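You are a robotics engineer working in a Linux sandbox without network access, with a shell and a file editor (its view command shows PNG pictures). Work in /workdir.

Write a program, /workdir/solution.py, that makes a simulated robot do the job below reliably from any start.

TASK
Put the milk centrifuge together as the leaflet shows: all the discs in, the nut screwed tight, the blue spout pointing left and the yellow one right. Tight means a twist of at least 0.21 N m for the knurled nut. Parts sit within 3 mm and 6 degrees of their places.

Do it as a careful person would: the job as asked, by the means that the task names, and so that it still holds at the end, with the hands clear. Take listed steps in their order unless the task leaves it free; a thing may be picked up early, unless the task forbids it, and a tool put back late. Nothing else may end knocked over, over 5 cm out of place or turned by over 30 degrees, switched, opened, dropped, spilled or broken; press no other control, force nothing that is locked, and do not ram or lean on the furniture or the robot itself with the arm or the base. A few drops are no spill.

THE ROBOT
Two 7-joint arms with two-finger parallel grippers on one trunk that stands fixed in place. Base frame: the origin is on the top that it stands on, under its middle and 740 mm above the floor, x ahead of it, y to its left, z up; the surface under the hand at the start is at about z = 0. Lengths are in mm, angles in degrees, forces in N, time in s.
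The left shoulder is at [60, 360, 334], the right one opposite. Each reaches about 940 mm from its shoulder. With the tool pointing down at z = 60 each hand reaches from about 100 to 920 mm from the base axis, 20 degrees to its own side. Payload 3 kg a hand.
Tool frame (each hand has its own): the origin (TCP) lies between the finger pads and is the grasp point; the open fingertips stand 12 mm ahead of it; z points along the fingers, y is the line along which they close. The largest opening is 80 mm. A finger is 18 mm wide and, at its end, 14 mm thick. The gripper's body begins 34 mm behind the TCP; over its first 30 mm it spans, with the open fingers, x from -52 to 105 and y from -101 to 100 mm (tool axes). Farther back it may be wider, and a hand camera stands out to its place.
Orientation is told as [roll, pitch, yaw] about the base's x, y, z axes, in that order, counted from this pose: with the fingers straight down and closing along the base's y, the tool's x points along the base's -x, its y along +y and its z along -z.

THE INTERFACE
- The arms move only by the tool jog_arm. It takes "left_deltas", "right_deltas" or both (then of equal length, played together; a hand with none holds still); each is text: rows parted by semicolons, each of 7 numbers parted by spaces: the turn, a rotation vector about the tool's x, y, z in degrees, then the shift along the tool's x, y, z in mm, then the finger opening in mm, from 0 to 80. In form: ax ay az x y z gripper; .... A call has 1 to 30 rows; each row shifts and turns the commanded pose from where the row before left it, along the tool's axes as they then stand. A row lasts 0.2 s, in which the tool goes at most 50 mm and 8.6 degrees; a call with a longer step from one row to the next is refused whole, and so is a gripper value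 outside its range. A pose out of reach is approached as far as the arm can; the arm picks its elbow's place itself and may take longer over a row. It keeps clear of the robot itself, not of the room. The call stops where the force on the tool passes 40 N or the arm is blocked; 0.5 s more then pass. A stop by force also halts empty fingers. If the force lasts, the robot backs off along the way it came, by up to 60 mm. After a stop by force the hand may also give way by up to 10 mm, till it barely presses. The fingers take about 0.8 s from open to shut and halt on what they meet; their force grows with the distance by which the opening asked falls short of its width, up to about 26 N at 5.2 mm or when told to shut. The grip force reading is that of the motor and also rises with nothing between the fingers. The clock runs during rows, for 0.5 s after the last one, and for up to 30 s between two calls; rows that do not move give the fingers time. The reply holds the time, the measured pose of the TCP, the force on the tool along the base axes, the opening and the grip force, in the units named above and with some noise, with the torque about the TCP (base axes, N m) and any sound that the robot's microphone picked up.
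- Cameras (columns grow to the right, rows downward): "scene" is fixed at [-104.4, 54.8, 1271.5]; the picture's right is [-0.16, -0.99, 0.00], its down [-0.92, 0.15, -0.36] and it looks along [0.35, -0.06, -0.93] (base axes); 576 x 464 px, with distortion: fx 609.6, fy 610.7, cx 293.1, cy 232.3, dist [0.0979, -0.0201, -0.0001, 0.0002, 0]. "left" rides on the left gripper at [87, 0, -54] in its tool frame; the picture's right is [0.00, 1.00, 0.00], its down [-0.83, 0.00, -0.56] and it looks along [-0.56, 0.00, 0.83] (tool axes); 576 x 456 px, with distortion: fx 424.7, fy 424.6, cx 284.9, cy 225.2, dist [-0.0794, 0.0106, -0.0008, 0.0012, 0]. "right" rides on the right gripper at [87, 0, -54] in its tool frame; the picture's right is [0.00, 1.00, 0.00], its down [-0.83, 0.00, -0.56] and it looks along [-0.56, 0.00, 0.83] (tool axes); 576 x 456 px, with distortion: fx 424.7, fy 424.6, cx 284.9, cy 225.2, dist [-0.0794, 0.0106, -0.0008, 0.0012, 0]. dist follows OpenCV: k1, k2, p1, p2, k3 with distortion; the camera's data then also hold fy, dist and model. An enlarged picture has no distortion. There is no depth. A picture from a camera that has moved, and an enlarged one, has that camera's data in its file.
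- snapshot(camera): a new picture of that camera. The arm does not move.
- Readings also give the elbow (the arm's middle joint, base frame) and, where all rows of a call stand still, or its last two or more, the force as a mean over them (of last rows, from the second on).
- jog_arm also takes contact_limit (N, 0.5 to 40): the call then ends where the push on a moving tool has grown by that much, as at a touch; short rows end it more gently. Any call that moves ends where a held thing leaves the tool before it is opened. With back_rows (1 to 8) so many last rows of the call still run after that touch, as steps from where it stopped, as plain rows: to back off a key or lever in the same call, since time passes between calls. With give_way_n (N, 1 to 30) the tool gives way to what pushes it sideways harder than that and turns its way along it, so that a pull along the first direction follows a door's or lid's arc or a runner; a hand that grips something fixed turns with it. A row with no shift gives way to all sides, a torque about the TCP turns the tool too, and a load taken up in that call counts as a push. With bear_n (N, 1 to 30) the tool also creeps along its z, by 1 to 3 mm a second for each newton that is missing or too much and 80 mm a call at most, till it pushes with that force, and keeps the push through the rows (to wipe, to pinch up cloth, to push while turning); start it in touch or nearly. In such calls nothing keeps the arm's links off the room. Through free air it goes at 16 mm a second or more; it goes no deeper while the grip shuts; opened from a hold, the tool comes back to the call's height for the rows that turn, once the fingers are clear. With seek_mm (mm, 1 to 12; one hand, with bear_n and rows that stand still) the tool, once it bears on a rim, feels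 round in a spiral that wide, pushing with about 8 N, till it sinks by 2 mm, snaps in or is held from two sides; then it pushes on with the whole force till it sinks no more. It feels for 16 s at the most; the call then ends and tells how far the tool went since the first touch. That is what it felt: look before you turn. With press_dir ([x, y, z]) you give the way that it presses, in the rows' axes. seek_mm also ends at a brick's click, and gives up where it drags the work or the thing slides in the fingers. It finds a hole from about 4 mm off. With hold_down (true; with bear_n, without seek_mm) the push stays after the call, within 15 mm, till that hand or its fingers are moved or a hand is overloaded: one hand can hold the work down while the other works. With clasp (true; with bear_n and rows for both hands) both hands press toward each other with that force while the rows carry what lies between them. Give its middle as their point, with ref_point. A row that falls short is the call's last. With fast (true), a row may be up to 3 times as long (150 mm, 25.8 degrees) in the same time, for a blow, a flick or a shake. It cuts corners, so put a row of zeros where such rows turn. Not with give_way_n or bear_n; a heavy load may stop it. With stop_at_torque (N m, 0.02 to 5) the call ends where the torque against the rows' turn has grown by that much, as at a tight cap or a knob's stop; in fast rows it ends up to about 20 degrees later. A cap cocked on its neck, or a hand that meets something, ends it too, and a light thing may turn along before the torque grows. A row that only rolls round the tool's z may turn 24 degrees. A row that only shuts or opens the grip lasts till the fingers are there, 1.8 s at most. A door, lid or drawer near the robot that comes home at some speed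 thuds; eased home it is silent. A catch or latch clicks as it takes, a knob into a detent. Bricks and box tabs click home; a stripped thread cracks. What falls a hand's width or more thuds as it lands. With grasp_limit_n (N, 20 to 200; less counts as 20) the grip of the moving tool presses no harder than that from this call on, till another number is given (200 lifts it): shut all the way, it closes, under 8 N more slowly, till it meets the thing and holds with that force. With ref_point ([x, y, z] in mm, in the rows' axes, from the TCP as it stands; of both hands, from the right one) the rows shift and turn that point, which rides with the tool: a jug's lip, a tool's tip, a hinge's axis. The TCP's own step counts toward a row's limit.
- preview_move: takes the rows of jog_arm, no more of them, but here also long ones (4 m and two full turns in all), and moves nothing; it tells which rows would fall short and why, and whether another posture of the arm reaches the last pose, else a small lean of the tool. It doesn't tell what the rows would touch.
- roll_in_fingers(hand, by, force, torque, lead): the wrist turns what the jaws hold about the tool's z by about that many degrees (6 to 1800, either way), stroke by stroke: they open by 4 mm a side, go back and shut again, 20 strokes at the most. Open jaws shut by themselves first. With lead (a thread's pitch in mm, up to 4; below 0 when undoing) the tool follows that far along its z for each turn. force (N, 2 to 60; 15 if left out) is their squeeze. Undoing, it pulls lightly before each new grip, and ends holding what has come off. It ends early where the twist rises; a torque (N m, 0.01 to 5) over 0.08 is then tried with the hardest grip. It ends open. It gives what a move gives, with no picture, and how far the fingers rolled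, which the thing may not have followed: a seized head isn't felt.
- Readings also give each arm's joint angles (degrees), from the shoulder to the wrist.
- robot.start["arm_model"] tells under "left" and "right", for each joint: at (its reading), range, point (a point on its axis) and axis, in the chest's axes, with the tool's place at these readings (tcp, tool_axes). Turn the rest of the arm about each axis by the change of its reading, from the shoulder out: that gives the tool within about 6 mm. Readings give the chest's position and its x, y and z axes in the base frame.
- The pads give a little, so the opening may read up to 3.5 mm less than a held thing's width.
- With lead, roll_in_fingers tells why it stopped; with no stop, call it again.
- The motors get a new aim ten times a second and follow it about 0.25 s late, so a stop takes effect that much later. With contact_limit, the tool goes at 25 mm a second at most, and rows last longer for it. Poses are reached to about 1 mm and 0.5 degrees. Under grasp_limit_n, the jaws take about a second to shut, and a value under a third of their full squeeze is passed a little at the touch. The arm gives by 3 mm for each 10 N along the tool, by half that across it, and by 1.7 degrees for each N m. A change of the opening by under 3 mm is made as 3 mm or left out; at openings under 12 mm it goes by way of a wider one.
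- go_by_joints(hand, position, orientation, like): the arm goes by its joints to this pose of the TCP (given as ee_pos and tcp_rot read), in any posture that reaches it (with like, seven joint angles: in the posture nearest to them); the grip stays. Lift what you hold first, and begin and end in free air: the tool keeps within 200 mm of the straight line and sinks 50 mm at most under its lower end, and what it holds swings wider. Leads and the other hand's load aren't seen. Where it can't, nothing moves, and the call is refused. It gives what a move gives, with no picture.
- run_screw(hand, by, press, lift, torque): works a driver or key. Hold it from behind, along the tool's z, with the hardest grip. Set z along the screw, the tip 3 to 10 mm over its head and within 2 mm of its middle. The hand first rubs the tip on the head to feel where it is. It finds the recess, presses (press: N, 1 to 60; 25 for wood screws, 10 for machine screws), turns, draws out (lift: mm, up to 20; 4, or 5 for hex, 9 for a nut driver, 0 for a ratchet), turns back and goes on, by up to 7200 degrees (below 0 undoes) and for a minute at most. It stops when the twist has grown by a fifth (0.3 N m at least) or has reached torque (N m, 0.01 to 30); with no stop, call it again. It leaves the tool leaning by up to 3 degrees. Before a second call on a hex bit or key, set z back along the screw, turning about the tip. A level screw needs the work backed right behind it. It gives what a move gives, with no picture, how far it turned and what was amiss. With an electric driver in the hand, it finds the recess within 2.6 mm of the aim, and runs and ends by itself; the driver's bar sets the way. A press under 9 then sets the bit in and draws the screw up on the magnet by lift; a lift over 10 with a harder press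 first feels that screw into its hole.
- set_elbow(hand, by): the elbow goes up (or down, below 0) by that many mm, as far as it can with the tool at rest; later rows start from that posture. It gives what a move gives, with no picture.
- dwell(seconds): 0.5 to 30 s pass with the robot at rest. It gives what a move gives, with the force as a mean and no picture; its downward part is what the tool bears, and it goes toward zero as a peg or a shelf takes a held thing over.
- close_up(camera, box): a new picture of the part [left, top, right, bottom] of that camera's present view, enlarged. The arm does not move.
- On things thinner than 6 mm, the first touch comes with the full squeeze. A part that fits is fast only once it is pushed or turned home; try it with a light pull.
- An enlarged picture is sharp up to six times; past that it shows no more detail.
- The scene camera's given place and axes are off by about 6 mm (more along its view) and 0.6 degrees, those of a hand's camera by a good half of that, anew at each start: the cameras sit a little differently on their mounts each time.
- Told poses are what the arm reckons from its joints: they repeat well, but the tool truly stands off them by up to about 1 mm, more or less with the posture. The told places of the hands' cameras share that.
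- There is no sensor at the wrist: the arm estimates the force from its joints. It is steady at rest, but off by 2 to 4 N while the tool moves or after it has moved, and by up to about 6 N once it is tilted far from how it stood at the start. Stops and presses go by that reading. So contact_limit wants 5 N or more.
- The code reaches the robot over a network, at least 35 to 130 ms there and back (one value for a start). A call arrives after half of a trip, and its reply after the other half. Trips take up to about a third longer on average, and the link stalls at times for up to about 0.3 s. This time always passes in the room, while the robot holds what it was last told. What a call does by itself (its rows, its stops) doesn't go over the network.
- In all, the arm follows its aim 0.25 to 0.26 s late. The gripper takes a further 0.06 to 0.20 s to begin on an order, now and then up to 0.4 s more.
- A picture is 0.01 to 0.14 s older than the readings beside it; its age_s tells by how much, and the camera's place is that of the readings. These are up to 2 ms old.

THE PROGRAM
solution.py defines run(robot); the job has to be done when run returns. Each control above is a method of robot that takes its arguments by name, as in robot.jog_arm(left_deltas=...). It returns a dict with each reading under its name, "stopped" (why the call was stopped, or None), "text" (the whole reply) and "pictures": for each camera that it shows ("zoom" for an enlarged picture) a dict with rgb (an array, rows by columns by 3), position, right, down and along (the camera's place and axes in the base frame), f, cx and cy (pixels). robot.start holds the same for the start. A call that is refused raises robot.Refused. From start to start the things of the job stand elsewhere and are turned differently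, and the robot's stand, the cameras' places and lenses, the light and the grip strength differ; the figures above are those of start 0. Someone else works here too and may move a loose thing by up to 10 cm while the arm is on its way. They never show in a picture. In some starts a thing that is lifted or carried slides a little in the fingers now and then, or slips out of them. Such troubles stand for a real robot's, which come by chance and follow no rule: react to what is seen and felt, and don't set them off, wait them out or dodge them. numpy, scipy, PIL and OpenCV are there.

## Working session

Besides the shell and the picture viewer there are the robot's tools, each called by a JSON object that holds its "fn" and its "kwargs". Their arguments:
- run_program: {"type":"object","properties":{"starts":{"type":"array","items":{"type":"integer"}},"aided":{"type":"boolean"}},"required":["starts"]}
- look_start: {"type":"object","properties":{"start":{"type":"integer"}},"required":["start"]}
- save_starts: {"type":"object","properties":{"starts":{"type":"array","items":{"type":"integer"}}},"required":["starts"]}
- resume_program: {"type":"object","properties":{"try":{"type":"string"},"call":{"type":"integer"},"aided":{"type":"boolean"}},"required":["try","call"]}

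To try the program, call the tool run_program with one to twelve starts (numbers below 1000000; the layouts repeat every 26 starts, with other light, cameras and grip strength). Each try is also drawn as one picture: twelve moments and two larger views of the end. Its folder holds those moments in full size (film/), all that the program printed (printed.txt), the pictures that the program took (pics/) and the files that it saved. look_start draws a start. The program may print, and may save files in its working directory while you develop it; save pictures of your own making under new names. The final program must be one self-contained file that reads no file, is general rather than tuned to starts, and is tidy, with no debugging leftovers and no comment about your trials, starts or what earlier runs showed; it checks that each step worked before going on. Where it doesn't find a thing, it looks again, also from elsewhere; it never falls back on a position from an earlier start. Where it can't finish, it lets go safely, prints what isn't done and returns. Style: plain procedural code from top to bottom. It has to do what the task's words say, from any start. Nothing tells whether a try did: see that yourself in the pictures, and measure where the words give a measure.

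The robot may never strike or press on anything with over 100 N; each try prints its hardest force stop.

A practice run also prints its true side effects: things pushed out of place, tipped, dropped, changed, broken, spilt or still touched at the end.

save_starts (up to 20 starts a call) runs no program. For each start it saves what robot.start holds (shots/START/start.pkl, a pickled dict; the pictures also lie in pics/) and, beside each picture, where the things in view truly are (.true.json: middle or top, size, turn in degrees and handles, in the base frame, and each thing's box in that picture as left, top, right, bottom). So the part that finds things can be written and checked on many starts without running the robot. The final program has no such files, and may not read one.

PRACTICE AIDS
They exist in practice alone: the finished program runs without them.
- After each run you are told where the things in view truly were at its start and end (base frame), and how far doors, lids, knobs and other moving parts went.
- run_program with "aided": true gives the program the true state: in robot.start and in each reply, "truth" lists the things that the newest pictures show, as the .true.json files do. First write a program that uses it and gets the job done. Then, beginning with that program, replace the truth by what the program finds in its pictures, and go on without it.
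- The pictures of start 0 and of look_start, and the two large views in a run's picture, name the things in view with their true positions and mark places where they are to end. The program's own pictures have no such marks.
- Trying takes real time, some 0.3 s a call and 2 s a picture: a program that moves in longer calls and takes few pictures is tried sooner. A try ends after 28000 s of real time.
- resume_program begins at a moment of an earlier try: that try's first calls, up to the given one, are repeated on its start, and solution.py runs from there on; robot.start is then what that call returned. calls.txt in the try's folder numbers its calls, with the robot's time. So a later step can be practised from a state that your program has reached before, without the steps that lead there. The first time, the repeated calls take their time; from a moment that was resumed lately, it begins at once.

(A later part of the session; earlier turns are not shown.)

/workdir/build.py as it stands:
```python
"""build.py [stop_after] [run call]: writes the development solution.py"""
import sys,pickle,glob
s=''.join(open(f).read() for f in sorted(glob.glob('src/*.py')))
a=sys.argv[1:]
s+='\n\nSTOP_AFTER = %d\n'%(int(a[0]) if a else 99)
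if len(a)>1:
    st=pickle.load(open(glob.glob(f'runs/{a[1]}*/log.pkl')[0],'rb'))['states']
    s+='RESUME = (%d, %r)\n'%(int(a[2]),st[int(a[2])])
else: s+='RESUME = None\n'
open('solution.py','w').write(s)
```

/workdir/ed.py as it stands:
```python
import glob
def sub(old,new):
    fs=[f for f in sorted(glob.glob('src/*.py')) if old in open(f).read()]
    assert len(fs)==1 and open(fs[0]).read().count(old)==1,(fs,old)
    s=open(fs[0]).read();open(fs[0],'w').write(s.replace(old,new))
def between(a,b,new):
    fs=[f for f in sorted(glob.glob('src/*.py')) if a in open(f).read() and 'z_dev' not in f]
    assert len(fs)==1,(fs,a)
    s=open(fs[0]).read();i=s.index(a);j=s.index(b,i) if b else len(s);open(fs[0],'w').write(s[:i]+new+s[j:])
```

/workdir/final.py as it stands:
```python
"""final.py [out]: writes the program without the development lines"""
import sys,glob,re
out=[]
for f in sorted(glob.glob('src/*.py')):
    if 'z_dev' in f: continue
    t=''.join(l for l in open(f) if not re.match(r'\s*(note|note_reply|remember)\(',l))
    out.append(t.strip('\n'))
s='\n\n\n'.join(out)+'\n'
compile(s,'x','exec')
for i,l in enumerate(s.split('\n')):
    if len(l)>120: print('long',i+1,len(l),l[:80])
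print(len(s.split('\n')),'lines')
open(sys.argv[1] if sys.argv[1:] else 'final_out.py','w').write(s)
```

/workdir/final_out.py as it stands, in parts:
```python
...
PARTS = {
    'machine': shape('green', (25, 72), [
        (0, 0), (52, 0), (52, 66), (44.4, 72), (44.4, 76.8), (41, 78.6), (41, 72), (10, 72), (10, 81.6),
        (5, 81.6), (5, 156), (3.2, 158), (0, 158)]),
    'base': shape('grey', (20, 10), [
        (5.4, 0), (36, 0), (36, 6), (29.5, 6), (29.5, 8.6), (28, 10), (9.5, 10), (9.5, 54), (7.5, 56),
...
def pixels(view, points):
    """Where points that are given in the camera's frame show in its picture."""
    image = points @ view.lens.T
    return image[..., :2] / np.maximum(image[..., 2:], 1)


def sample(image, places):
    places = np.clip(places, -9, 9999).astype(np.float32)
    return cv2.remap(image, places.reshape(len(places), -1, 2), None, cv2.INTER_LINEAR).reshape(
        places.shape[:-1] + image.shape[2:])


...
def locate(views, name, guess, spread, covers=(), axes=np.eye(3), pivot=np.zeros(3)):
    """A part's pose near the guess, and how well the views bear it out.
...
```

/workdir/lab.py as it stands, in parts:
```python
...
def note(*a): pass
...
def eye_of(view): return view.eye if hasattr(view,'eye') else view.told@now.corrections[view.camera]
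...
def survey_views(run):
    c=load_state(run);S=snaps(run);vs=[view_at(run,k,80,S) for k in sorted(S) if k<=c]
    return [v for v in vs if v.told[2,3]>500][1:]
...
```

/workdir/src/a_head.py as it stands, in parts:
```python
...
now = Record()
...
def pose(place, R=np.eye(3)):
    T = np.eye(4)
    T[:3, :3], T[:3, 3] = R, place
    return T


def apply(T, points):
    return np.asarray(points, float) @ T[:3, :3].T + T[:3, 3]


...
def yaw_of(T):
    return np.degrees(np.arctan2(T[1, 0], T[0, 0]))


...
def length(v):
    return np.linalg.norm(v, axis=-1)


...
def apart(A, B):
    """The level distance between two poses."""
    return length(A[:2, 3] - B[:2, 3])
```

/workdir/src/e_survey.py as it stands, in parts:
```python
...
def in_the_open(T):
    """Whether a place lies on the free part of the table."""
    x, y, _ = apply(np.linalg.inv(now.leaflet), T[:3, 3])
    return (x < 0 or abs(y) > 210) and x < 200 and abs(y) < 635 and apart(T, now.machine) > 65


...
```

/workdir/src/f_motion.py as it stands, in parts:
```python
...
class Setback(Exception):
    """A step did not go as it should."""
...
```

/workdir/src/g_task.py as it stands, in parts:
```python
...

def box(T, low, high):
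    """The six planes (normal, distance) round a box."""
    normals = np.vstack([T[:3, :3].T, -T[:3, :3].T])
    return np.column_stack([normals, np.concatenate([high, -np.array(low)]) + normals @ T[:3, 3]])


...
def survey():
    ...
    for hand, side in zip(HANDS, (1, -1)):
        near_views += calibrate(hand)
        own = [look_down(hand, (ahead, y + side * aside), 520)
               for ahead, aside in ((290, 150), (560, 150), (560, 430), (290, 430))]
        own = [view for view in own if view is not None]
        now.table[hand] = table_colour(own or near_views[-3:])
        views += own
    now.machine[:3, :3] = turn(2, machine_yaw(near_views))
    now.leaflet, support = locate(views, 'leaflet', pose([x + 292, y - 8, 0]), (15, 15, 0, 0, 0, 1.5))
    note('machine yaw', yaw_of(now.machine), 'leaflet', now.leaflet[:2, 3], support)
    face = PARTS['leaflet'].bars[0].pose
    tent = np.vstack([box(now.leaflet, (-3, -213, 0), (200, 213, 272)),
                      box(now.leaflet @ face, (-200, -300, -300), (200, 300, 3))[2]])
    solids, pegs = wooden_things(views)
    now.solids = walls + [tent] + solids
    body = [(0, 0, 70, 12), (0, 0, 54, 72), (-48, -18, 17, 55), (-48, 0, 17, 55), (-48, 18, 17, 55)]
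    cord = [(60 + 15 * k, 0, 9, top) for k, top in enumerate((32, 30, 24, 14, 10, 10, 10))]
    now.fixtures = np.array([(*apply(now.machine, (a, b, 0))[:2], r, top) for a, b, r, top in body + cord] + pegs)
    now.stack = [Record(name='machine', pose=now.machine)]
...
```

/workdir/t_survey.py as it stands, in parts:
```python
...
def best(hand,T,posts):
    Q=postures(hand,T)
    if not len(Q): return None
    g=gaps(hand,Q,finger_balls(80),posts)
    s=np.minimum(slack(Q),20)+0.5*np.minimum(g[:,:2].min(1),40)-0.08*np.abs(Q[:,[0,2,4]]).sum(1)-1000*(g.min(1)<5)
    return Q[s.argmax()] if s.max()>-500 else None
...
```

```bash
cd /workdir && python3 - <<'E'
from ed import *
sub('''    now.leaflet, support = locate(views, 'leaflet', pose([x + 292, y - 8, 0]), (15, 15, 0, 0, 0, 1.5))
    note('machine yaw', yaw_of(now.machine), 'leaflet', now.leaflet[:2, 3], support)
''','''    now.leaflet = find_leaflet(views)
''')
sub('''def box(T, low, high):''','''def find_leaflet(views):
    """The leaflet stands somewhere along the back of the table."""
    guesses = [pose(now.machine[:3, 3] + (297, aside, 0)) for aside in range(-225, 226, 25)]
    T, support = max((locate(views, 'leaflet', guess, (12, 10, 0, 0, 0, 2)) for guess in guesses),
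                     key=lambda fit: fit[1])
    note('machine yaw', yaw_of(now.machine), 'leaflet', T[:2, 3], yaw_of(T), support)
    if support < 0.15:
        raise Setback('the leaflet is not to be seen')
    return T


def box(T, low, high):''')
sub('''    x, y, _ = apply(np.linalg.inv(now.leaflet), T[:3, 3])
    return (x < 0 or abs(y) > 210) and x < 200 and abs(y) < 635 and apart(T, now.machine) > 65
''','''    behind, along, _ = apply(np.linalg.inv(now.leaflet), T[:3, 3])
    ahead, aside, _ = T[:3, 3] - now.machine[:3, 3]
    return (behind < 0 or abs(along) > 210) and ahead < 500 and abs(aside) < 640 and apart(T, now.machine) > 65
''')
E
cat > t50.py <<'E'
from lab import *
ims=[]
for run in sys.argv[2:]:
    vs=survey_views(run);T=find_leaflet(vs);print(run,(T-now.machine)[:2,3],'%.1f'%yaw_of(T),flush=True)
    # plan view of the front strip: orthographic picture on the leaflet's face
    F=T@PARTS['leaflet'].bars[0].pose;u,w=np.meshgrid(np.arange(-300,300,1.4),np.arange(-170,20,1.4)[::-1])
    P=apply(F,np.stack([w,-u,0*u],-1));acc=np.zeros(u.shape+(4,))
    for v in vs:
        px=pixels(v,apply(np.linalg.inv(eye_of(v)),P));f=sample(v.free,px)[...,None]>0;acc+=np.concatenate([sample(v.rgb,px)*f,f],-1)
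    im=np.ascontiguousarray(np.clip(acc[...,:3]/np.maximum(acc[...,3:],1),0,255).astype(np.uint8))
    cv2.rectangle(im,(int(90/1.4),0),(int(510/1.4),int(170.5/1.4)),(255,0,255),1);cv2.putText(im,run[9:],(3,20),0,.6,(0,255,0),2);ims.append(im)
Image.fromarray(np.vstack([np.hstack(ims[k:k+2]) for k in range(0,len(ims),2)])).save(sys.argv[1])
E
(python3 t50.py v/a.png 031_start0 021_start1 025_start2 024_start3 025_start4 025_start5 031_start6 024_start7 025_start8 023_start9 > /tmp/a.txt &) ; python3 t50.py v/b.png 022_start10 022_start11 035_start38 024_start13 025_start14 031_start15 025_start16 025_start17 025_start18 031_start19 > /tmp/b.txt; sleep 8; cat /tmp/a.txt /tmp/b.txt; python3 -c "
from PIL import Image;import numpy as np
Image.fromarray(np.hstack([np.array(Image.open('v/%s.png'%k)) for k in 'ab'])).save('v/s.png')"
```

```text
031_start0 [282.2 -14.8] 0.1
021_start1 [301.   16.3] -0.3
025_start2 [305.8 -42.4] -1.0
024_start3 [290.8 -15.1] -2.1
025_start4 [297.2 -29.8] 0.3
025_start5 [302.8   0.1] -0.0
031_start6 [ 289.3 -120.5] 3.8
024_start7 [299.1  -8.8] -0.8
025_start8 [301.6  14.9] 0.2
023_start9 [309.7  -9.1] 0.4
022_start10 [304.8 -70.5] 1.1
022_start11 [303.8 -14.1] 0.5
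035_start38 [302.3  82.2] -1.4
024_start13 [282.   30.3] 0.4
025_start14 [289.2  28.1] -0.1
031_start15 [302.6  15.1] -1.4
025_start16 [302.8  -8. ] 1.1
025_start17 [294.1  -9.8] -1.1
025_start18 [301.6   0. ] 0.1
031_start19 [ 306.3 -129.2] 0.5
```

View /workdir/v/s.png

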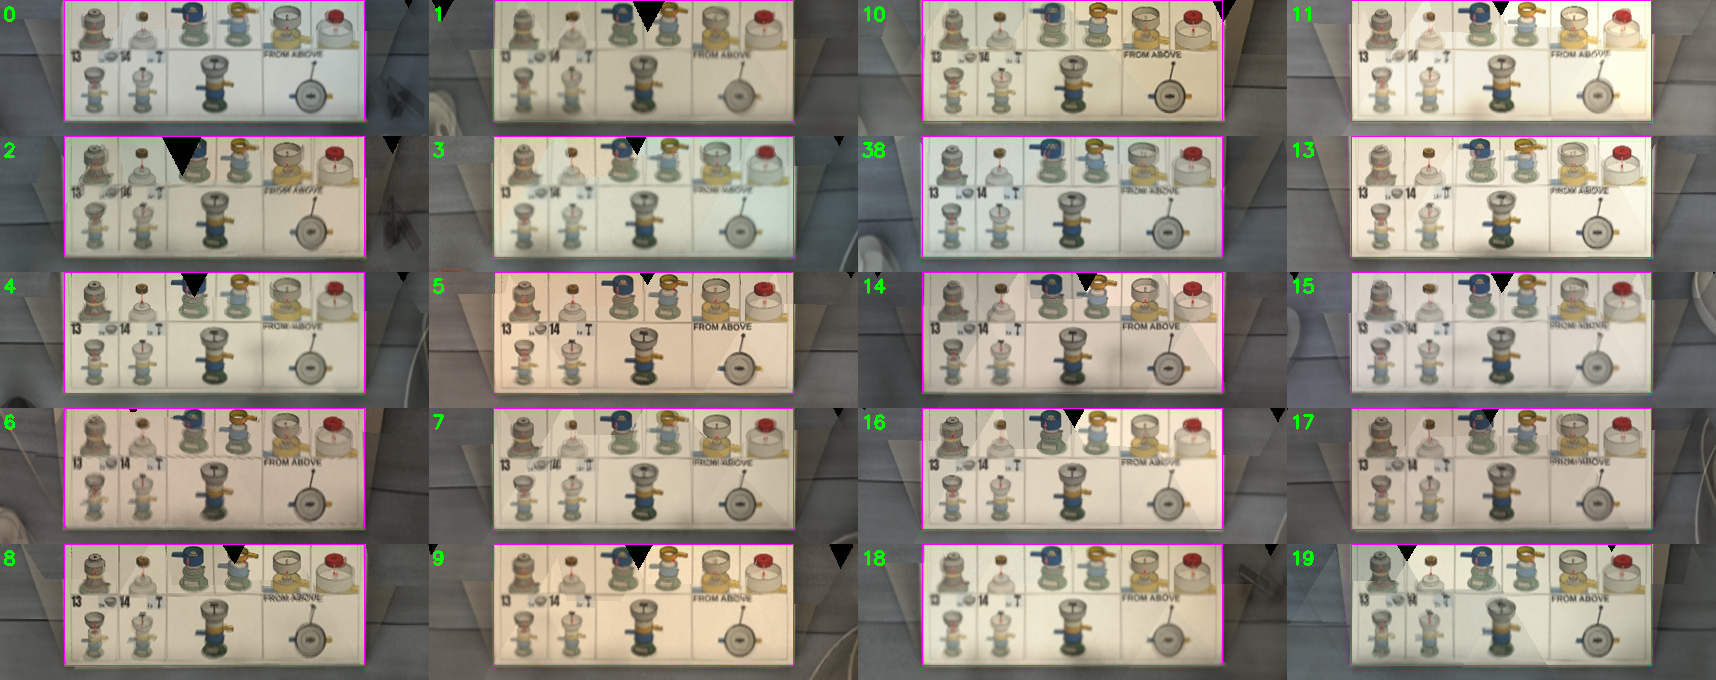

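```bash
cd /workdir && cat > t51.py <<'E'
from lab import *
ims=[];K=3.6
for run in sys.argv[2:]:
    vs=survey_views(run);y0=now.machine[1,3]
    xs,ys=np.arange(900,40,-K),np.arange(y0+780,y0-780,-K);Yg,Xg=np.meshgrid(ys,xs);P=np.stack([Xg,Yg,0*Xg+5],-1);best=np.full(Xg.shape,1e9);im=np.zeros(Xg.shape+(3,),np.uint8)
    for v in vs:
        px=pixels(v,apply(np.linalg.inv(eye_of(v)),P));d=np.where(sample(v.free,px)>0,length(P[...,:2]-eye_of(v)[:2,3]),2e9);m=d<best;best[m]=d[m];im[m]=np.clip(1.15*sample(v.rgb,px),0,255)[m]
    for planes in now.solids[:2]+now.solids[3:]:
        ins=((P@planes[:,:3].T-planes[:,3]).max(-1)<0).astype(np.uint8);im[(ins-cv2.erode(ins,np.ones((3,3))))>0]=(255,0,255)
    for x,y,r,t in now.fixtures: cv2.circle(im,(int((y0+780-y)/K),int((900-x)/K)),int(r/K),(0,255,255),1)
    cv2.putText(im,run[9:],(3,20),0,.6,(0,255,0),2);ims.append(im[:238,:433])
Image.fromarray(np.vstack([np.hstack(ims[k:k+2]) for k in range(0,len(ims),2)])).save(sys.argv[1])
E
(python3 t51.py v/a.png 031_start0 021_start1 025_start2 024_start3 025_start4 025_start5 031_start6 024_start7 025_start8 023_start9 > /tmp/a.txt &) ; python3 t51.py v/b.png 022_start10 022_start11 035_start38 024_start13 025_start14 031_start15 025_start16 025_start17 025_start18 031_start19 > /tmp/b.txt; sleep 4; python3 -c "
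from PIL import Image;import numpy as np
Image.fromarray(np.hstack([np.array(Image.open('v/%s.png'%k)) for k in 'ab'])).save('v/s.png')"
```

```text
(no output)
```

View /workdir/v/s.png

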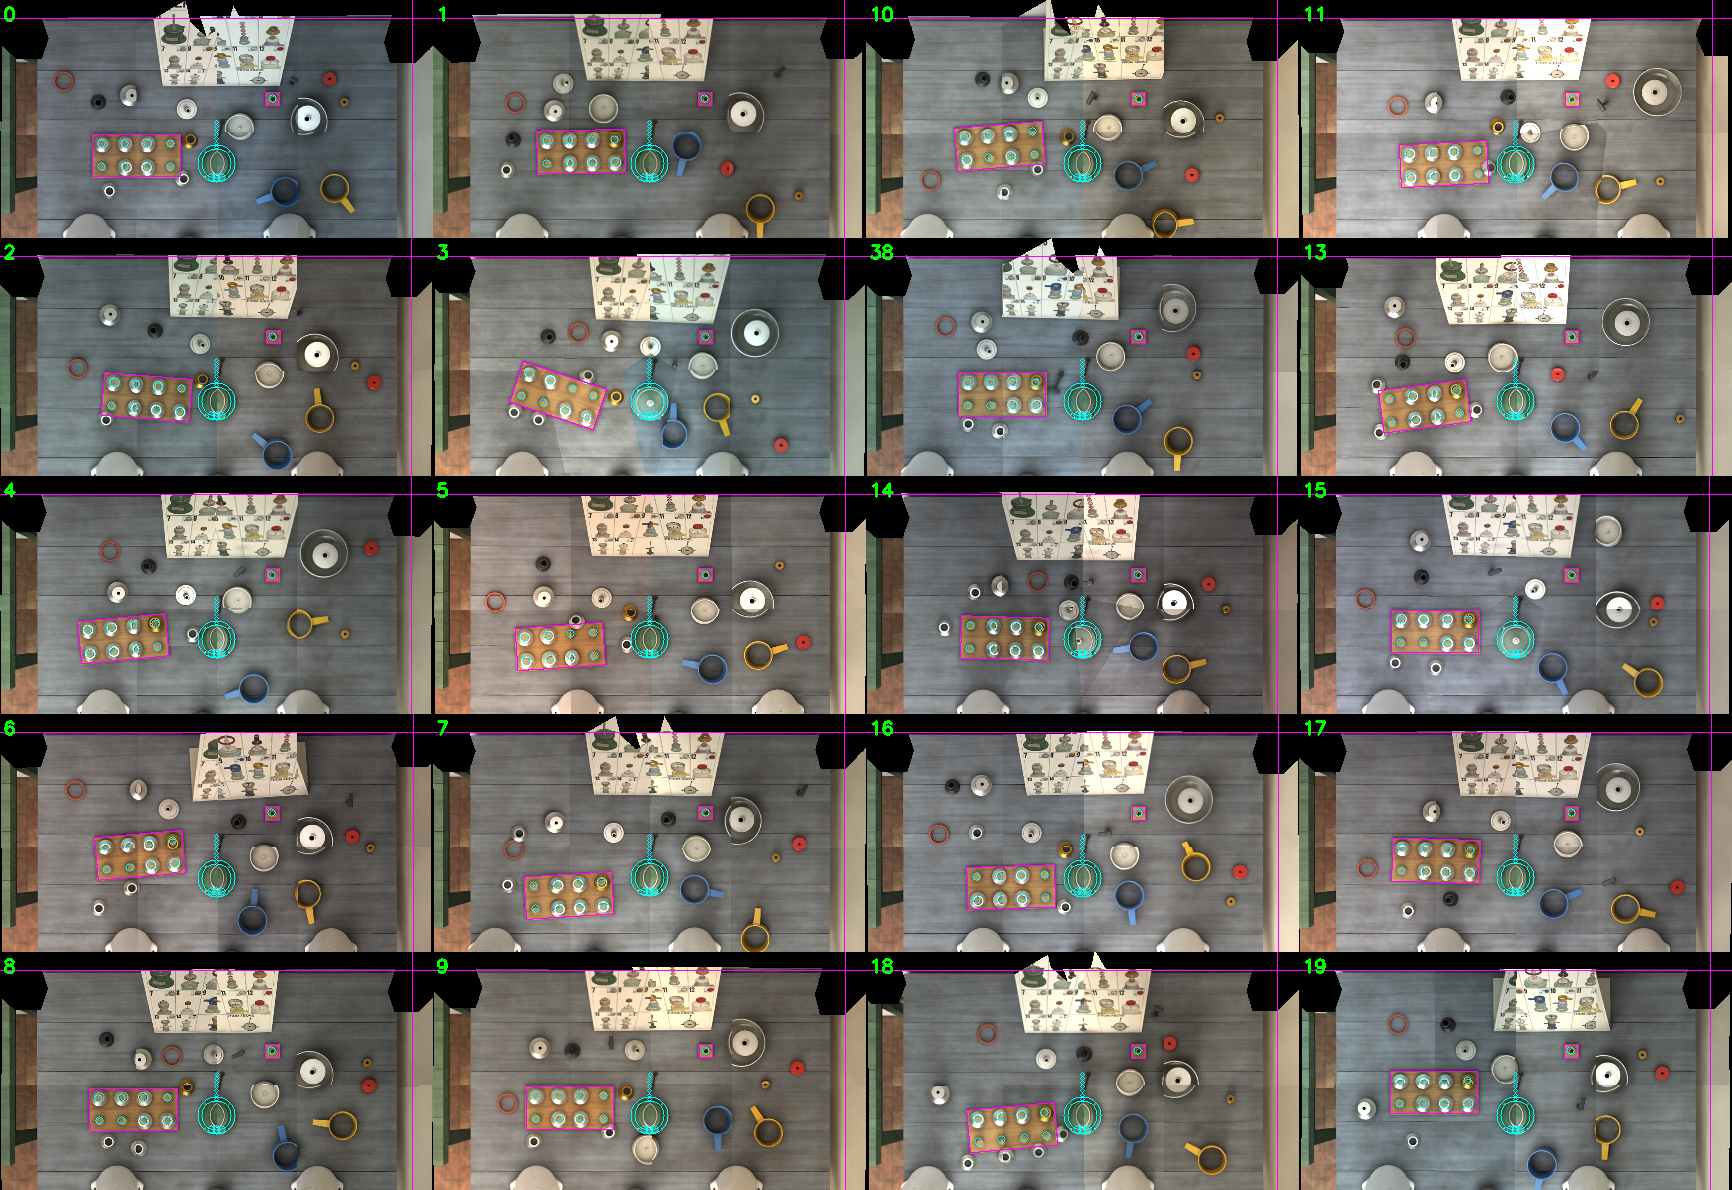

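```bash
cd /workdir && rm -rf src_035 && cp -r src src_035 && python3 final.py && python3 build.py && python3 -m py_compile solution.py
```

```text
1823 lines
```

{"fn": "run_program", "kwargs": {"starts": [29,30,32,33,34,39,40,42,44,62,64,71]}}

```text
start 29: the program ran to its end; ended at 1166 s after 878 calls; force stops 0; side effects: none; picture: runs/036_start29/film.png
truly, at the start (base frame, mm): bowl base middle [510.0, -100.0, 28.0], turned -102.0 degrees; rubber ring middle [560.0, 157.0, 4.0], turned 85.0 degrees; feed cone middle [547.0, 266.0, 24.0], turned 54.0 degrees; cone disc middle [275.0, 387.0, 11.0], turned -179.0 degrees; cone disc middle [248.0, 302.0, 11.0], turned 147.0 degrees; cone disc middle [281.0, 205.0, 25.0], turned -109.0 degrees; cone disc middle [255.0, 127.0, 25.0], turned -109.0 degrees; cone disc middle [411.0, 334.0, 25.0], turned -109.0 degrees; cone disc middle [385.0, 256.0, 25.0], turned -109.0 degrees; cone disc middle [404.0, 125.0, 11.0], turned 84.0 degrees; brass top disc middle [328.0, 23.0, 11.0], turned -132.0 degrees; bowl hood middle [532.0, 39.0, 26.0], turned 88.0 degrees; skim milk spout middle [231.0, -186.0, 26.0], turned 179.0 degrees; cream spout middle [267.0, -348.0, 19.0], turned -160.0 degrees; float chamber middle [443.0, -287.0, 21.0], turned 108.0 degrees; milk bowl middle [560.0, -483.0, 36.0], turned 165.0 degrees
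truly, at the end (base frame, mm): bowl hood middle [311.0, -100.0, 122.0], turned 59.0 degrees; skim milk spout middle [310.0, -72.0, 98.0], turned -90.0 degrees; cream spout middle [311.0, -127.0, 137.0], turned -87.0 degrees; milk bowl middle [309.0, -101.0, 222.0], turned -162.0 degrees; tap plug middle [310.0, -100.0, 237.0], turned 90.0 degrees; knurled nut middle [310.0, -100.0, 155.0], turned 168.0 degrees
missing []
Setback: the hood is not where it was.
The centrifuge is put together.

start 30: the program ran to its end; ended at 1127 s after 854 calls; force stops 0; side effects: none; picture: runs/036_start30/film.png
truly, at the start (base frame, mm): bowl base middle [472.0, 63.0, 28.0], turned 89.0 degrees; rubber ring middle [630.0, 335.0, 4.0], turned 98.0 degrees; feed cone middle [575.0, 196.0, 24.0], turned -56.0 degrees; cone disc middle [263.0, 406.0, 25.0], turned -85.0 degrees; cone disc middle [270.0, 324.0, 25.0], turned -85.0 degrees; cone disc middle [278.0, 243.0, 25.0], turned -85.0 degrees; cone disc middle [332.0, 38.0, 11.0], turned -101.0 degrees; cone disc middle [344.0, 413.0, 25.0], turned -85.0 degrees; cone disc middle [352.0, 332.0, 25.0], turned -85.0 degrees; cone disc middle [360.0, 250.0, 25.0], turned -85.0 degrees; brass top disc middle [367.0, 168.0, 29.0], turned -85.0 degrees; bowl hood middle [486.0, 311.0, 26.0], turned 131.0 degrees; skim milk spout middle [139.0, -156.0, 26.0], turned -71.0 degrees; cream spout middle [370.0, -376.0, 19.0], turned -79.0 degrees; float chamber middle [456.0, -126.0, 21.0], turned 107.0 degrees; milk bowl middle [615.0, -439.0, 36.0], turned -4.0 degrees
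truly, at the end (base frame, mm): bowl hood middle [310.0, -50.0, 122.0], turned 70.0 degrees; skim milk spout middle [312.0, -22.0, 98.0], turned -90.0 degrees; cream spout middle [310.0, -78.0, 137.0], turned -90.0 degrees; float chamber middle [310.0, -51.0, 171.0], turned 136.0 degrees; milk bowl middle [310.0, -50.0, 222.0], turned -35.0 degrees; tap plug middle [311.0, -50.0, 237.0], turned -90.0 degrees; knurled nut middle [310.0, -50.0, 155.0], turned 127.0 degrees
missing []
Setback: the nut has tipped in the fingers.
The centrifuge is put together.

start 32: the program ran to its end; ended at 1063 s after 823 calls; force stops 0; side effects: none; picture: runs/036_start32/film.png
truly, at the start (base frame, mm): bowl base middle [560.0, 225.0, 28.0], turned 164.0 degrees; rubber ring middle [628.0, 561.0, 4.0], turned 160.0 degrees; feed cone middle [515.0, -28.0, 24.0], turned -148.0 degrees; cone disc middle [204.0, 477.0, 7.0], turned 93.0 degrees; cone disc middle [276.0, 360.0, 7.0], turned 59.0 degrees; cone disc middle [355.0, 284.0, 25.0], turned -85.0 degrees; cone disc middle [362.0, 203.0, 25.0], turned -85.0 degrees; cone disc middle [423.0, 454.0, 25.0], turned -85.0 degrees; cone disc middle [430.0, 373.0, 25.0], turned -85.0 degrees; cone disc middle [437.0, 291.0, 25.0], turned -85.0 degrees; brass top disc middle [444.0, 209.0, 29.0], turned -85.0 degrees; bowl hood middle [627.0, 334.0, 26.0], turned 27.0 degrees; skim milk spout middle [199.0, -81.0, 26.0], turned 175.0 degrees; cream spout middle [230.0, -283.0, 19.0], turned -171.0 degrees; float chamber middle [385.0, -119.0, 21.0], turned -84.0 degrees; red float middle [462.0, -437.0, 8.0], turned 5.0 degrees
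truly, at the end (base frame, mm): skim milk spout middle [310.0, 78.0, 98.0], turned -89.0 degrees; cream spout middle [311.0, 22.0, 137.0], turned -88.0 degrees; float chamber middle [309.0, 50.0, 171.0], turned -111.0 degrees; milk bowl middle [310.0, 50.0, 222.0], turned -56.0 degrees; tap plug middle [310.0, 50.0, 237.0], turned 91.0 degrees
missing []
348|463|921 SOUND heard: thud
Setback: the right arm was stopped on its way: stopped (right hand): the held thing left the tool; the commanded pose is now the measured one.
Setback: the hood is not where it was.
The centrifuge is put together.

start 33: the program ran to its end; ended at 749 s after 605 calls; force stops 0; side effects: none; picture: runs/036_start33/film.png
truly, at the start (base frame, mm): bowl base middle [474.0, -68.0, 28.0], turned 87.0 degrees; rubber ring middle [415.0, 290.0, 4.0], turned 178.0 degrees; feed cone middle [522.0, -264.0, 24.0], turned -167.0 degrees; cone disc middle [287.0, 312.0, 7.0], turned -165.0 degrees; cone disc middle [203.0, 131.0, 25.0], turned -87.0 degrees; cone disc middle [208.0, 49.0, 25.0], turned -87.0 degrees; cone disc middle [213.0, -32.0, 25.0], turned -87.0 degrees; cone disc middle [473.0, 271.0, 11.0], turned -113.0 degrees; cone disc middle [285.0, 136.0, 25.0], turned -87.0 degrees; cone disc middle [290.0, 54.0, 25.0], turned -87.0 degrees; brass top disc middle [295.0, -28.0, 29.0], turned -87.0 degrees; bowl hood middle [514.0, 146.0, 26.0], turned -35.0 degrees; skim milk spout middle [266.0, -386.0, 26.0], turned 79.0 degrees; float chamber middle [416.0, -365.0, 21.0], turned -91.0 degrees; red float middle [435.0, -735.0, 8.0], turned -135.0 degrees; milk bowl middle [521.0, -528.0, 36.0], turned -85.0 degrees
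truly, at the end (base frame, mm): bowl base middle [310.0, -201.0, 110.0], turned 61.0 degrees; rubber ring middle [310.0, -201.0, 92.0], turned 180.0 degrees; feed cone middle [310.0, -201.0, 116.0], turned -157.0 degrees; cone disc middle [501.0, -80.0, 7.0], turned -67.0 degrees; cone disc middle [310.0, -202.0, 120.0], turned -172.0 degrees; brass top disc middle [295.0, -28.0, 29.0], turned -87.0 degrees; bowl hood middle [514.0, 146.0, 26.0], turned -35.0 degrees; skim milk spout middle [266.0, -386.0, 26.0], turned 79.0 degrees; float chamber middle [416.0, -365.0, 21.0], turned -91.0 degrees; red float middle [435.0, -735.0, 8.0], turned -135.0 degrees; milk bowl middle [521.0, -528.0, 36.0], turned -85.0 degrees; tap plug middle [617.0, -733.0, 41.0], turned 155.0 degrees; knurled nut middle [385.0, -651.0, 7.0], turned -102.0 degrees
missing []
374|477|928 SOUND heard: thud
Setback: the left arm was stopped on its way: stopped (left hand): the held thing left the tool; the commanded pose is now the measured one.
Setback: something has been moved.
Setback: the disc does not come up.
Setback: the disc does not go in.
Setback: the disc is not where it was.
Setback: the disc does not go in.
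Setback: the disc is not where it was.
Not done: disc, brass disc, hood, nut, blue spout, yellow spout, chamber, float, tank, tap, pressing the tap home, centring the tank.

start 34: the program ran to its end; ended at 963 s after 748 calls; force stops 0; side effects: none; picture: runs/036_start34/film.png
truly, at the start (base frame, mm): bowl base middle [532.0, 13.0, 28.0], turned -166.0 degrees; rubber ring middle [526.0, 162.0, 4.0], turned -12.0 degrees; feed cone middle [587.0, 397.0, 24.0], turned -51.0 degrees; cone disc middle [219.0, 391.0, 7.0], turned 29.0 degrees; cone disc middle [194.0, 282.0, 7.0], turned 43.0 degrees; cone disc middle [293.0, 260.0, 25.0], turned -90.0 degrees; cone disc middle [293.0, 178.0, 25.0], turned -90.0 degrees; cone disc middle [374.0, 424.0, 25.0], turned -90.0 degrees; cone disc middle [374.0, 342.0, 25.0], turned -90.0 degrees; cone disc middle [375.0, 260.0, 25.0], turned -90.0 degrees; brass top disc middle [415.0, 108.0, 11.0], turned -16.0 degrees; bowl hood middle [518.0, 268.0, 26.0], turned 156.0 degrees; skim milk spout middle [204.0, -240.0, 26.0], turned -169.0 degrees; cream spout middle [281.0, -424.0, 19.0], turned 83.0 degrees; float chamber middle [388.0, -170.0, 21.0], turned -97.0 degrees; red float middle [421.0, -545.0, 8.0], turned -4.0 degrees
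truly, at the end (base frame, mm): skim milk spout middle [310.0, 28.0, 98.0], turned -91.0 degrees; cream spout middle [310.0, -28.0, 137.0], turned -91.0 degrees; float chamber middle [309.0, 1.0, 171.0], turned -68.0 degrees; red float middle [310.0, 2.0, 177.0], turned 85.0 degrees; milk bowl middle [309.0, 1.0, 222.0], turned -73.0 degrees; tap plug middle [323.0, -7.0, 206.0], turned 172.0 degrees
missing []
Setback: the brass disc is not where it was.
732|904|1858 WRONG
Setback: the tap does not sit right.
Setback: no hand gets to the tap.
Setback: no hand gets to the tap.
Setback: no hand gets to the tap.
Setback: no hand gets to the tap.
Setback: no hand gets to the tap.
Setback: no hand gets to the tap.
Not done: tap, pressing the tap home, centring the tank.

start 39: the program ran to its end; ended at 1045 s after 818 calls; force stops 0; side effects: none; picture: runs/036_start39/film.png
truly, at the start (base frame, mm): bowl base middle [453.0, 220.0, 28.0], turned -81.0 degrees; rubber ring middle [541.0, 398.0, 4.0], turned -2.0 degrees; feed cone middle [453.0, 408.0, 24.0], turned 79.0 degrees; cone disc middle [202.0, 490.0, 11.0], turned -40.0 degrees; cone disc middle [247.0, 363.0, 25.0], turned -82.0 degrees; cone disc middle [258.0, 282.0, 25.0], turned -82.0 degrees; cone disc middle [282.0, 142.0, 11.0], turned 112.0 degrees; cone disc middle [370.0, 500.0, 11.0], turned 99.0 degrees; cone disc middle [329.0, 374.0, 25.0], turned -82.0 degrees; cone disc middle [340.0, 293.0, 25.0], turned -82.0 degrees; brass top disc middle [350.0, 212.0, 29.0], turned -82.0 degrees; bowl hood middle [647.0, 436.0, 26.0], turned -14.0 degrees; skim milk spout middle [204.0, -193.0, 26.0], turned 42.0 degrees; cream spout middle [256.0, -406.0, 19.0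], turned -32.0 degrees; float chamber middle [475.0, 53.0, 21.0], turned 0.0 degrees; red float middle [412.0, -149.0, 8.0], turned 77.0 degrees
truly, at the end (base frame, mm): skim milk spout middle [311.0, 28.0, 98.0], turned -90.0 degrees; cream spout middle [310.0, -28.0, 137.0], turned -90.0 degrees; milk bowl middle [310.0, -1.0, 222.0], turned -70.0 degrees; tap plug middle [311.0, -1.0, 237.0], turned 90.0 degrees
missing []
The centrifuge is put together.

start 40: the program ran to its end; ended at 983 s after 786 calls; force stops 1, the hardest at 40 N; side effects: none; picture: runs/036_start40/film.png
truly, at the start (base frame, mm): bowl base middle [418.0, 52.0, 28.0], turned -45.0 degrees; rubber ring middle [522.0, 164.0, 4.0], turned 102.0 degrees; feed cone middle [519.0, 41.0, 24.0], turned 95.0 degrees; cone disc middle [355.0, 499.0, 7.0], turned -116.0 degrees; cone disc middle [277.0, 324.0, 25.0], turned -92.0 degrees; cone disc middle [275.0, 242.0, 25.0], turned -92.0 degrees; cone disc middle [273.0, 160.0, 25.0], turned -92.0 degrees; cone disc middle [483.0, 390.0, 7.0], turned -141.0 degrees; cone disc middle [359.0, 322.0, 25.0], turned -92.0 degrees; cone disc middle [357.0, 240.0, 25.0], turned -92.0 degrees; brass top disc middle [355.0, 158.0, 29.0], turned -92.0 degrees; bowl hood middle [509.0, 300.0, 26.0], turned 0.0 degrees; skim milk spout middle [284.0, -184.0, 26.0], turned -83.0 degrees; cream spout middle [218.0, -369.0, 19.0], turned -76.0 degrees; float chamber middle [433.0, -166.0, 21.0], turned -91.0 degrees; red float middle [513.0, -451.0, 8.0], turned -10.0 degrees
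truly, at the end (base frame, mm): skim milk spout middle [310.0, 28.0, 98.0], turned -90.0 degrees; cream spout middle [309.0, -28.0, 137.0], turned -92.0 degrees; float chamber middle [310.0, 1.0, 171.0], turned -63.0 degrees; milk bowl middle [310.0, 1.0, 222.0], turned -121.0 degrees; tap plug middle [310.0, 1.0, 237.0], turned 90.0 degrees
missing []
The centrifuge is put together.

start 42: the program ran to its end; ended at 1018 s after 747 calls; force stops 0; side effects: none; picture: runs/036_start42/film.png
truly, at the start (base frame, mm): bowl base middle [474.0, 185.0, 28.0], turned -138.0 degrees; rubber ring middle [469.0, 518.0, 4.0], turned 135.0 degrees; feed cone middle [641.0, 470.0, 24.0], turned -66.0 degrees; cone disc middle [232.0, 381.0, 25.0], turned -88.0 degrees; cone disc middle [235.0, 299.0, 25.0], turned -88.0 degrees; cone disc middle [238.0, 217.0, 25.0], turned -88.0 degrees; cone disc middle [208.0, 65.0, 7.0], turned -126.0 degrees; cone disc middle [475.0, 382.0, 7.0], turned -20.0 degrees; cone disc middle [317.0, 301.0, 25.0], turned -88.0 degrees; cone disc middle [320.0, 219.0, 25.0], turned -88.0 degrees; brass top disc middle [414.0, 63.0, 11.0], turned -19.0 degrees; bowl hood middle [642.0, 369.0, 26.0], turned -60.0 degrees; skim milk spout middle [226.0, -169.0, 26.0], turned 8.0 degrees; cream spout middle [375.0, -396.0, 19.0], turned 23.0 degrees; float chamber middle [390.0, -149.0, 21.0], turned -58.0 degrees; milk bowl middle [591.0, -387.0, 36.0], turned 21.0 degrees
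truly, at the end (base frame, mm): skim milk spout middle [310.0, 28.0, 98.0], turned -90.0 degrees; cream spout middle [310.0, -27.0, 137.0], turned -91.0 degrees; float chamber middle [310.0, 1.0, 171.0], turned -57.0 degrees; red float middle [310.0, 2.0, 177.0], turned -7.0 degrees; milk bowl middle [309.0, 0.0, 222.0], turned -7.0 degrees; tap plug middle [310.0, 1.0, 237.0], turned -89.0 degrees
missing []
The centrifuge is put together.

start 44: the program ran to its end; ended at 1143 s after 871 calls; force stops 0; side effects: none; picture: runs/036_start44/film.png
truly, at the start (base frame, mm): bowl base middle [518.0, -66.0, 28.0], turned -32.0 degrees; rubber ring middle [607.0, 144.0, 4.0], turned -145.0 degrees; feed cone middle [535.0, -203.0, 24.0], turned 173.0 degrees; cone disc middle [144.0, 215.0, 7.0], turned -105.0 degrees; cone disc middle [169.0, 77.0, 11.0], turned 35.0 degrees; cone disc middle [185.0, -40.0, 12.0], turned -64.0 degrees; cone disc middle [248.0, -126.0, 12.0], turned 78.0 degrees; cone disc middle [300.0, 181.0, 25.0], turned -85.0 degrees; cone disc middle [307.0, 99.0, 25.0], turned -85.0 degrees; cone disc middle [314.0, 17.0, 25.0], turned -85.0 degrees; brass top disc middle [321.0, -64.0, 29.0], turned -85.0 degrees; skim milk spout middle [241.0, -373.0, 26.0], turned -10.0 degrees; cream spout middle [174.0, -637.0, 19.0], turned 61.0 degrees; float chamber middle [432.0, -368.0, 21.0], turned -120.0 degrees; red float middle [573.0, -513.0, 8.0], turned 67.0 degrees; milk bowl middle [442.0, -542.0, 36.0], turned -4.0 degrees
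truly, at the end (base frame, mm): skim milk spout middle [311.0, -172.0, 98.0], turned -89.0 degrees; cream spout middle [309.0, -227.0, 137.0], turned -92.0 degrees; float chamber middle [310.0, -200.0, 171.0], turned -121.0 degrees; red float middle [310.0, -200.0, 177.0], turned 67.0 degrees; milk bowl middle [310.0, -201.0, 222.0], turned -3.0 degrees; tap plug middle [311.0, -201.0, 237.0], turned -89.0 degrees
missing []
Setback: the fingers do not get down to the disc.
missing []
The centrifuge is put together.

start 62: the program ran to its end; ended at 1256 s after 971 calls; force stops 0; side effects: none; picture: runs/036_start62/film.png
truly, at the start (base frame, mm): bowl base middle [549.0, -37.0, 28.0], turned 104.0 degrees; rubber ring middle [253.0, 348.0, 4.0], turned -62.0 degrees; feed cone middle [618.0, 160.0, 24.0], turned 76.0 degrees; cone disc middle [324.0, 218.0, 25.0], turned -86.0 degrees; cone disc middle [211.0, 81.0, 7.0], turned -75.0 degrees; cone disc middle [337.0, 55.0, 25.0], turned -86.0 degrees; cone disc middle [293.0, -37.0, 12.0], turned -98.0 degrees; cone disc middle [406.0, 225.0, 25.0], turned -86.0 degrees; cone disc middle [413.0, 143.0, 25.0], turned -86.0 degrees; cone disc middle [419.0, 61.0, 25.0], turned -86.0 degrees; brass top disc middle [408.0, -146.0, 11.0], turned 132.0 degrees; bowl hood middle [599.0, 64.0, 26.0], turned 95.0 degrees; skim milk spout middle [283.0, -387.0, 26.0], turned 114.0 degrees; float chamber middle [443.0, -292.0, 21.0], turned 159.0 degrees; tap plug middle [551.0, -243.0, 41.0], turned 155.0 degrees; leaflet middle [711.0, -270.0, 133.0], turned -89.0 degrees
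truly, at the end (base frame, mm): skim milk spout middle [310.0, -173.0, 98.0], turned -90.0 degrees; cream spout middle [310.0, -228.0, 137.0], turned -90.0 degrees; milk bowl middle [309.0, -200.0, 222.0], turned -67.0 degrees; tap plug middle [310.0, -201.0, 237.0], turned 91.0 degrees
missing []
Setback: the left arm was stopped on its way: stopped (left hand): the held thing left the tool; the commanded pose is now the measured one.
Setback: the brass disc does not come up.
Setback: the right arm finds no way.
Setback: the yellow spout is not where it was.
Setback: the tank does not come up.
The centrifuge is put together.

start 64: the program ran to its end; ended at 1243 s after 877 calls; force stops 0; side effects: none; picture: runs/036_start64/film.png
truly, at the start (base frame, mm): bowl base middle [499.0, 147.0, 28.0], turned -173.0 degrees; rubber ring middle [581.0, 294.0, 4.0], turned 167.0 degrees; feed cone middle [540.0, -191.0, 24.0], turned 31.0 degrees; cone disc middle [232.0, 214.0, 7.0], turned -93.0 degrees; cone disc middle [206.0, 100.0, 7.0], turned -53.0 degrees; cone disc middle [299.0, 49.0, 25.0], turned -90.0 degrees; cone disc middle [299.0, -33.0, 25.0], turned -90.0 degrees; cone disc middle [381.0, 213.0, 25.0], turned -90.0 degrees; cone disc middle [381.0, 131.0, 25.0], turned -90.0 degrees; cone disc middle [381.0, 49.0, 25.0], turned -90.0 degrees; brass top disc middle [381.0, -33.0, 29.0], turned -90.0 degrees; bowl hood middle [596.0, 168.0, 26.0], turned -3.0 degrees; float chamber middle [479.0, -302.0, 21.0], turned -173.0 degrees; red float middle [486.0, -597.0, 8.0], turned -177.0 degrees; milk bowl middle [638.0, -533.0, 36.0], turned -79.0 degrees; tap plug middle [383.0, -109.0, 9.0], turned 66.0 degrees
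truly, at the end (base frame, mm): skim milk spout middle [310.0, -171.0, 98.0], turned -91.0 degrees; cream spout middle [310.0, -228.0, 137.0], turned -87.0 degrees; float chamber middle [310.0, -201.0, 171.0], turned -176.0 degrees; red float middle [311.0, -200.0, 177.0], turned -148.0 degrees; milk bowl middle [310.0, -201.0, 222.0], turned -170.0 degrees; tap plug middle [378.0, -445.0, 9.0], turned 150.0 degrees
missing []
Setback: the brass disc does not come up.
Setback: the nut is not where it was.
467|629|1340 SOUND heard: thud
Setback: the right arm was stopped on its way: stopped (right hand): the held thing left the tool; the commanded pose is now the measured one.
Setback: something has been moved.
Setback: the tap is not where it was.
Setback: the tap is not where it was.
Setback: something has been moved.
Setback: something has been moved.
Setback: something has been moved.
Setback: the tap is not where it was.
Not done: tap, pressing the tap home, centring the tank.

start 71: the program ran to its end; ended at 493 s after 350 calls; force stops 0; side effects: none; picture: runs/036_start71/film.png
truly, at the start (base frame, mm): bowl base middle [546.0, 81.0, 28.0], turned -103.0 degrees; rubber ring middle [639.0, 324.0, 4.0], turned 11.0 degrees; feed cone middle [639.0, 145.0, 24.0], turned -87.0 degrees; cone disc middle [219.0, 272.0, 7.0], turned -18.0 degrees; cone disc middle [352.0, 235.0, 25.0], turned -90.0 degrees; cone disc middle [352.0, 153.0, 25.0], turned -90.0 degrees; cone disc middle [352.0, 71.0, 25.0], turned -90.0 degrees; cone disc middle [434.0, 318.0, 25.0], turned -90.0 degrees; cone disc middle [434.0, 236.0, 25.0], turned -90.0 degrees; cone disc middle [434.0, 154.0, 25.0], turned -90.0 degrees; brass top disc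 middle [434.0, 72.0, 29.0], turned -90.0 degrees; bowl hood middle [334.0, 436.0, 26.0], turned 180.0 degrees; skim milk spout middle [122.0, -191.0, 26.0], turned -11.0 degrees; cream spout middle [236.0, -428.0, 19.0], turned 175.0 degrees; float chamber middle [482.0, -58.0, 21.0], turned -6.0 degrees; red float middle [466.0, -625.0, 8.0], turned 81.0 degrees
truly, at the end (base frame, mm): cone disc middle [80.0, 59.0, 7.0], turned -160.0 degrees; brass top disc middle [434.0, 72.0, 29.0], turned -90.0 degrees; bowl hood middle [334.0, 436.0, 26.0], turned 180.0 degrees; skim milk spout middle [122.0, -191.0, 26.0], turned -11.0 degrees; cream spout middle [236.0, -428.0, 19.0], turned 175.0 degrees; float chamber middle [482.0, -58.0, 21.0], turned -6.0 degrees; red float middle [466.0, -625.0, 8.0], turned 81.0 degrees; milk bowl middle [460.0, -430.0, 36.0], turned -90.0 degrees; tap plug middle [346.0, -326.0, 41.0], turned 168.0 degrees; knurled nut middle [532.0, -555.0, 7.0], turned -37.0 degrees
missing []
344|453|900 SOUND heard: thud
Setback: the right arm was stopped on its way: stopped (right hand): the held thing left the tool; the commanded pose is now the measured one.
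Setback: no hand gets to the disc.
Setback: no hand gets to the disc.
Setback: no hand gets to the disc.
Setback: no hand gets to the disc.
Setback: no hand gets to the disc.
Setback: no hand gets to the disc.
Not done: disc, brass disc, hood, nut, blue spout, yellow spout, chamber, float, tank, tap, pressing the tap home, centring the tank.
```

```bash
cd /workdir; for s in 33 71; do echo == $s; grep -n "SETBACK\|STOPPED\|SOUND\|search\|moved" runs/036_start$s/notes.txt | cut -c1-190; done; echo; grep -n "STOPPED" -B12 runs/036_start71/notes.txt | grep -v review | cut -c1-170 | tail -14
```

```text
== 33
250:374|477|928 STOPPED go_by_joints stopped (left hand): the held thing left the tool; the commanded pose is now the measured one
251:374|477|928 SOUND heard: thud
252:374|477|928 SETBACK the left arm was stopped on its way: stopped (left hand): the held thing left the tool; the commanded pose is now the measured one
254:379|486|938 search [465.4 -25. ] ['disc'] [('disc', array([ 544.4, -200. ,   -0.4]), 4, 0.26)]
256:382|494|946 moved? disc [ 544.4 -200.    -0.4] [ 550.1 -204.4    7.9] 0.65
257:385|501|953 search [ 544.4 -200. ] ['disc'] [('disc', array([ 551.2, -204.9,    0.7]), 10, 0.58)]
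258:385|501|953 SETBACK something has been moved
268:403|526|978 STOPPED jog_arm stopped in row 1 (left hand): the held thing left the tool; the commanded pose is now the measured one
269:403|526|978 SETBACK the disc does not come up
271:408|535|987 search [ 550.3 -204.1] ['disc'] [('disc', array([ 550.4, -204.9,    0.5]), 8, 0.58)]
319:478|602|1395 SETBACK the disc does not go in
328:495|623|1464 SETBACK the disc is not where it was
330:500|632|1474 search [500.3 -80.1] ['disc'] [('disc', array([500.7, -80.7,   0.1]), 8, 0.44)]
382:581|714|2045 SETBACK the disc does not go in
391:598|742|2080 SETBACK the disc is not where it was
== 71
240:344|453|900 STOPPED go_by_joints stopped (right hand): the held thing left the tool; the commanded pose is now the measured one
241:344|453|900 SOUND heard: thud
242:344|453|900 SETBACK the right arm was stopped on its way: stopped (right hand): the held thing left the tool; the commanded pose is now the measured one
244:349|460|909 search [250.5 212.8] ['disc'] [('disc', array([83.2, 63.3, -1.9]), 3, 0.31)]
245:349|460|937 SETBACK no hand gets to the disc
247:349|460|965 SETBACK no hand gets to the disc
249:349|460|993 SETBACK no hand gets to the disc
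251:349|460|1019 SETBACK no hand gets to the disc
253:349|460|1046 SETBACK no hand gets to the disc
255:349|460|1075 SETBACK no hand gets to the disc

229-329|434|876 plan disc right [ 43.   46.2  36.3 100.7 -34.5  46.  -54. ] pitch 0 span 58 88.19 57.15
230-333|440|882 measured disc [218.5 272.1  -1. ] [ 0.1  0.1 -0.6] tilt 0.08 0.57
231-333|440|882    level [218.8 272.   -0.4] 0.53
232-335|442|884 measured disc [218.6 272.1  -1.1] [-0.2  0.1 -0.7] tilt 0.10 0.61
233-335|442|884    level [218.8 272.   -0.8] 0.57
234-338|446|888    lower stopped in row 3 (right hand): the force on the tool changed 2.59
235-338|446|888 down [-0.2  0.7  2.6] [-1.6, -1.0, 1.2]
236-339|447|890 shut 55.10 41.90 [-1.6, -0.9, 0.6]
237-340|447|891 gripped [ 0.6  0.1 13.4] [ 0.2  0.4 -0.3] 0.61 free [-0.1  0.   0.1] [-0. -0. -0.] 0.61
238-343|451|897 in hand disc same 0.63 slid 0.63 [-0.1 -0.   0. ] [ 0.  -0.1  0. ] 55.10 of 0.61
239-343|451|897 place disc [-14.3 -41.5  66.1 158.1  48.9  53.4 -49. ] 43.53
240:344|453|900 STOPPED go_by_joints stopped (right hand): the held thing left the tool; the commanded pose is now the measured one
```

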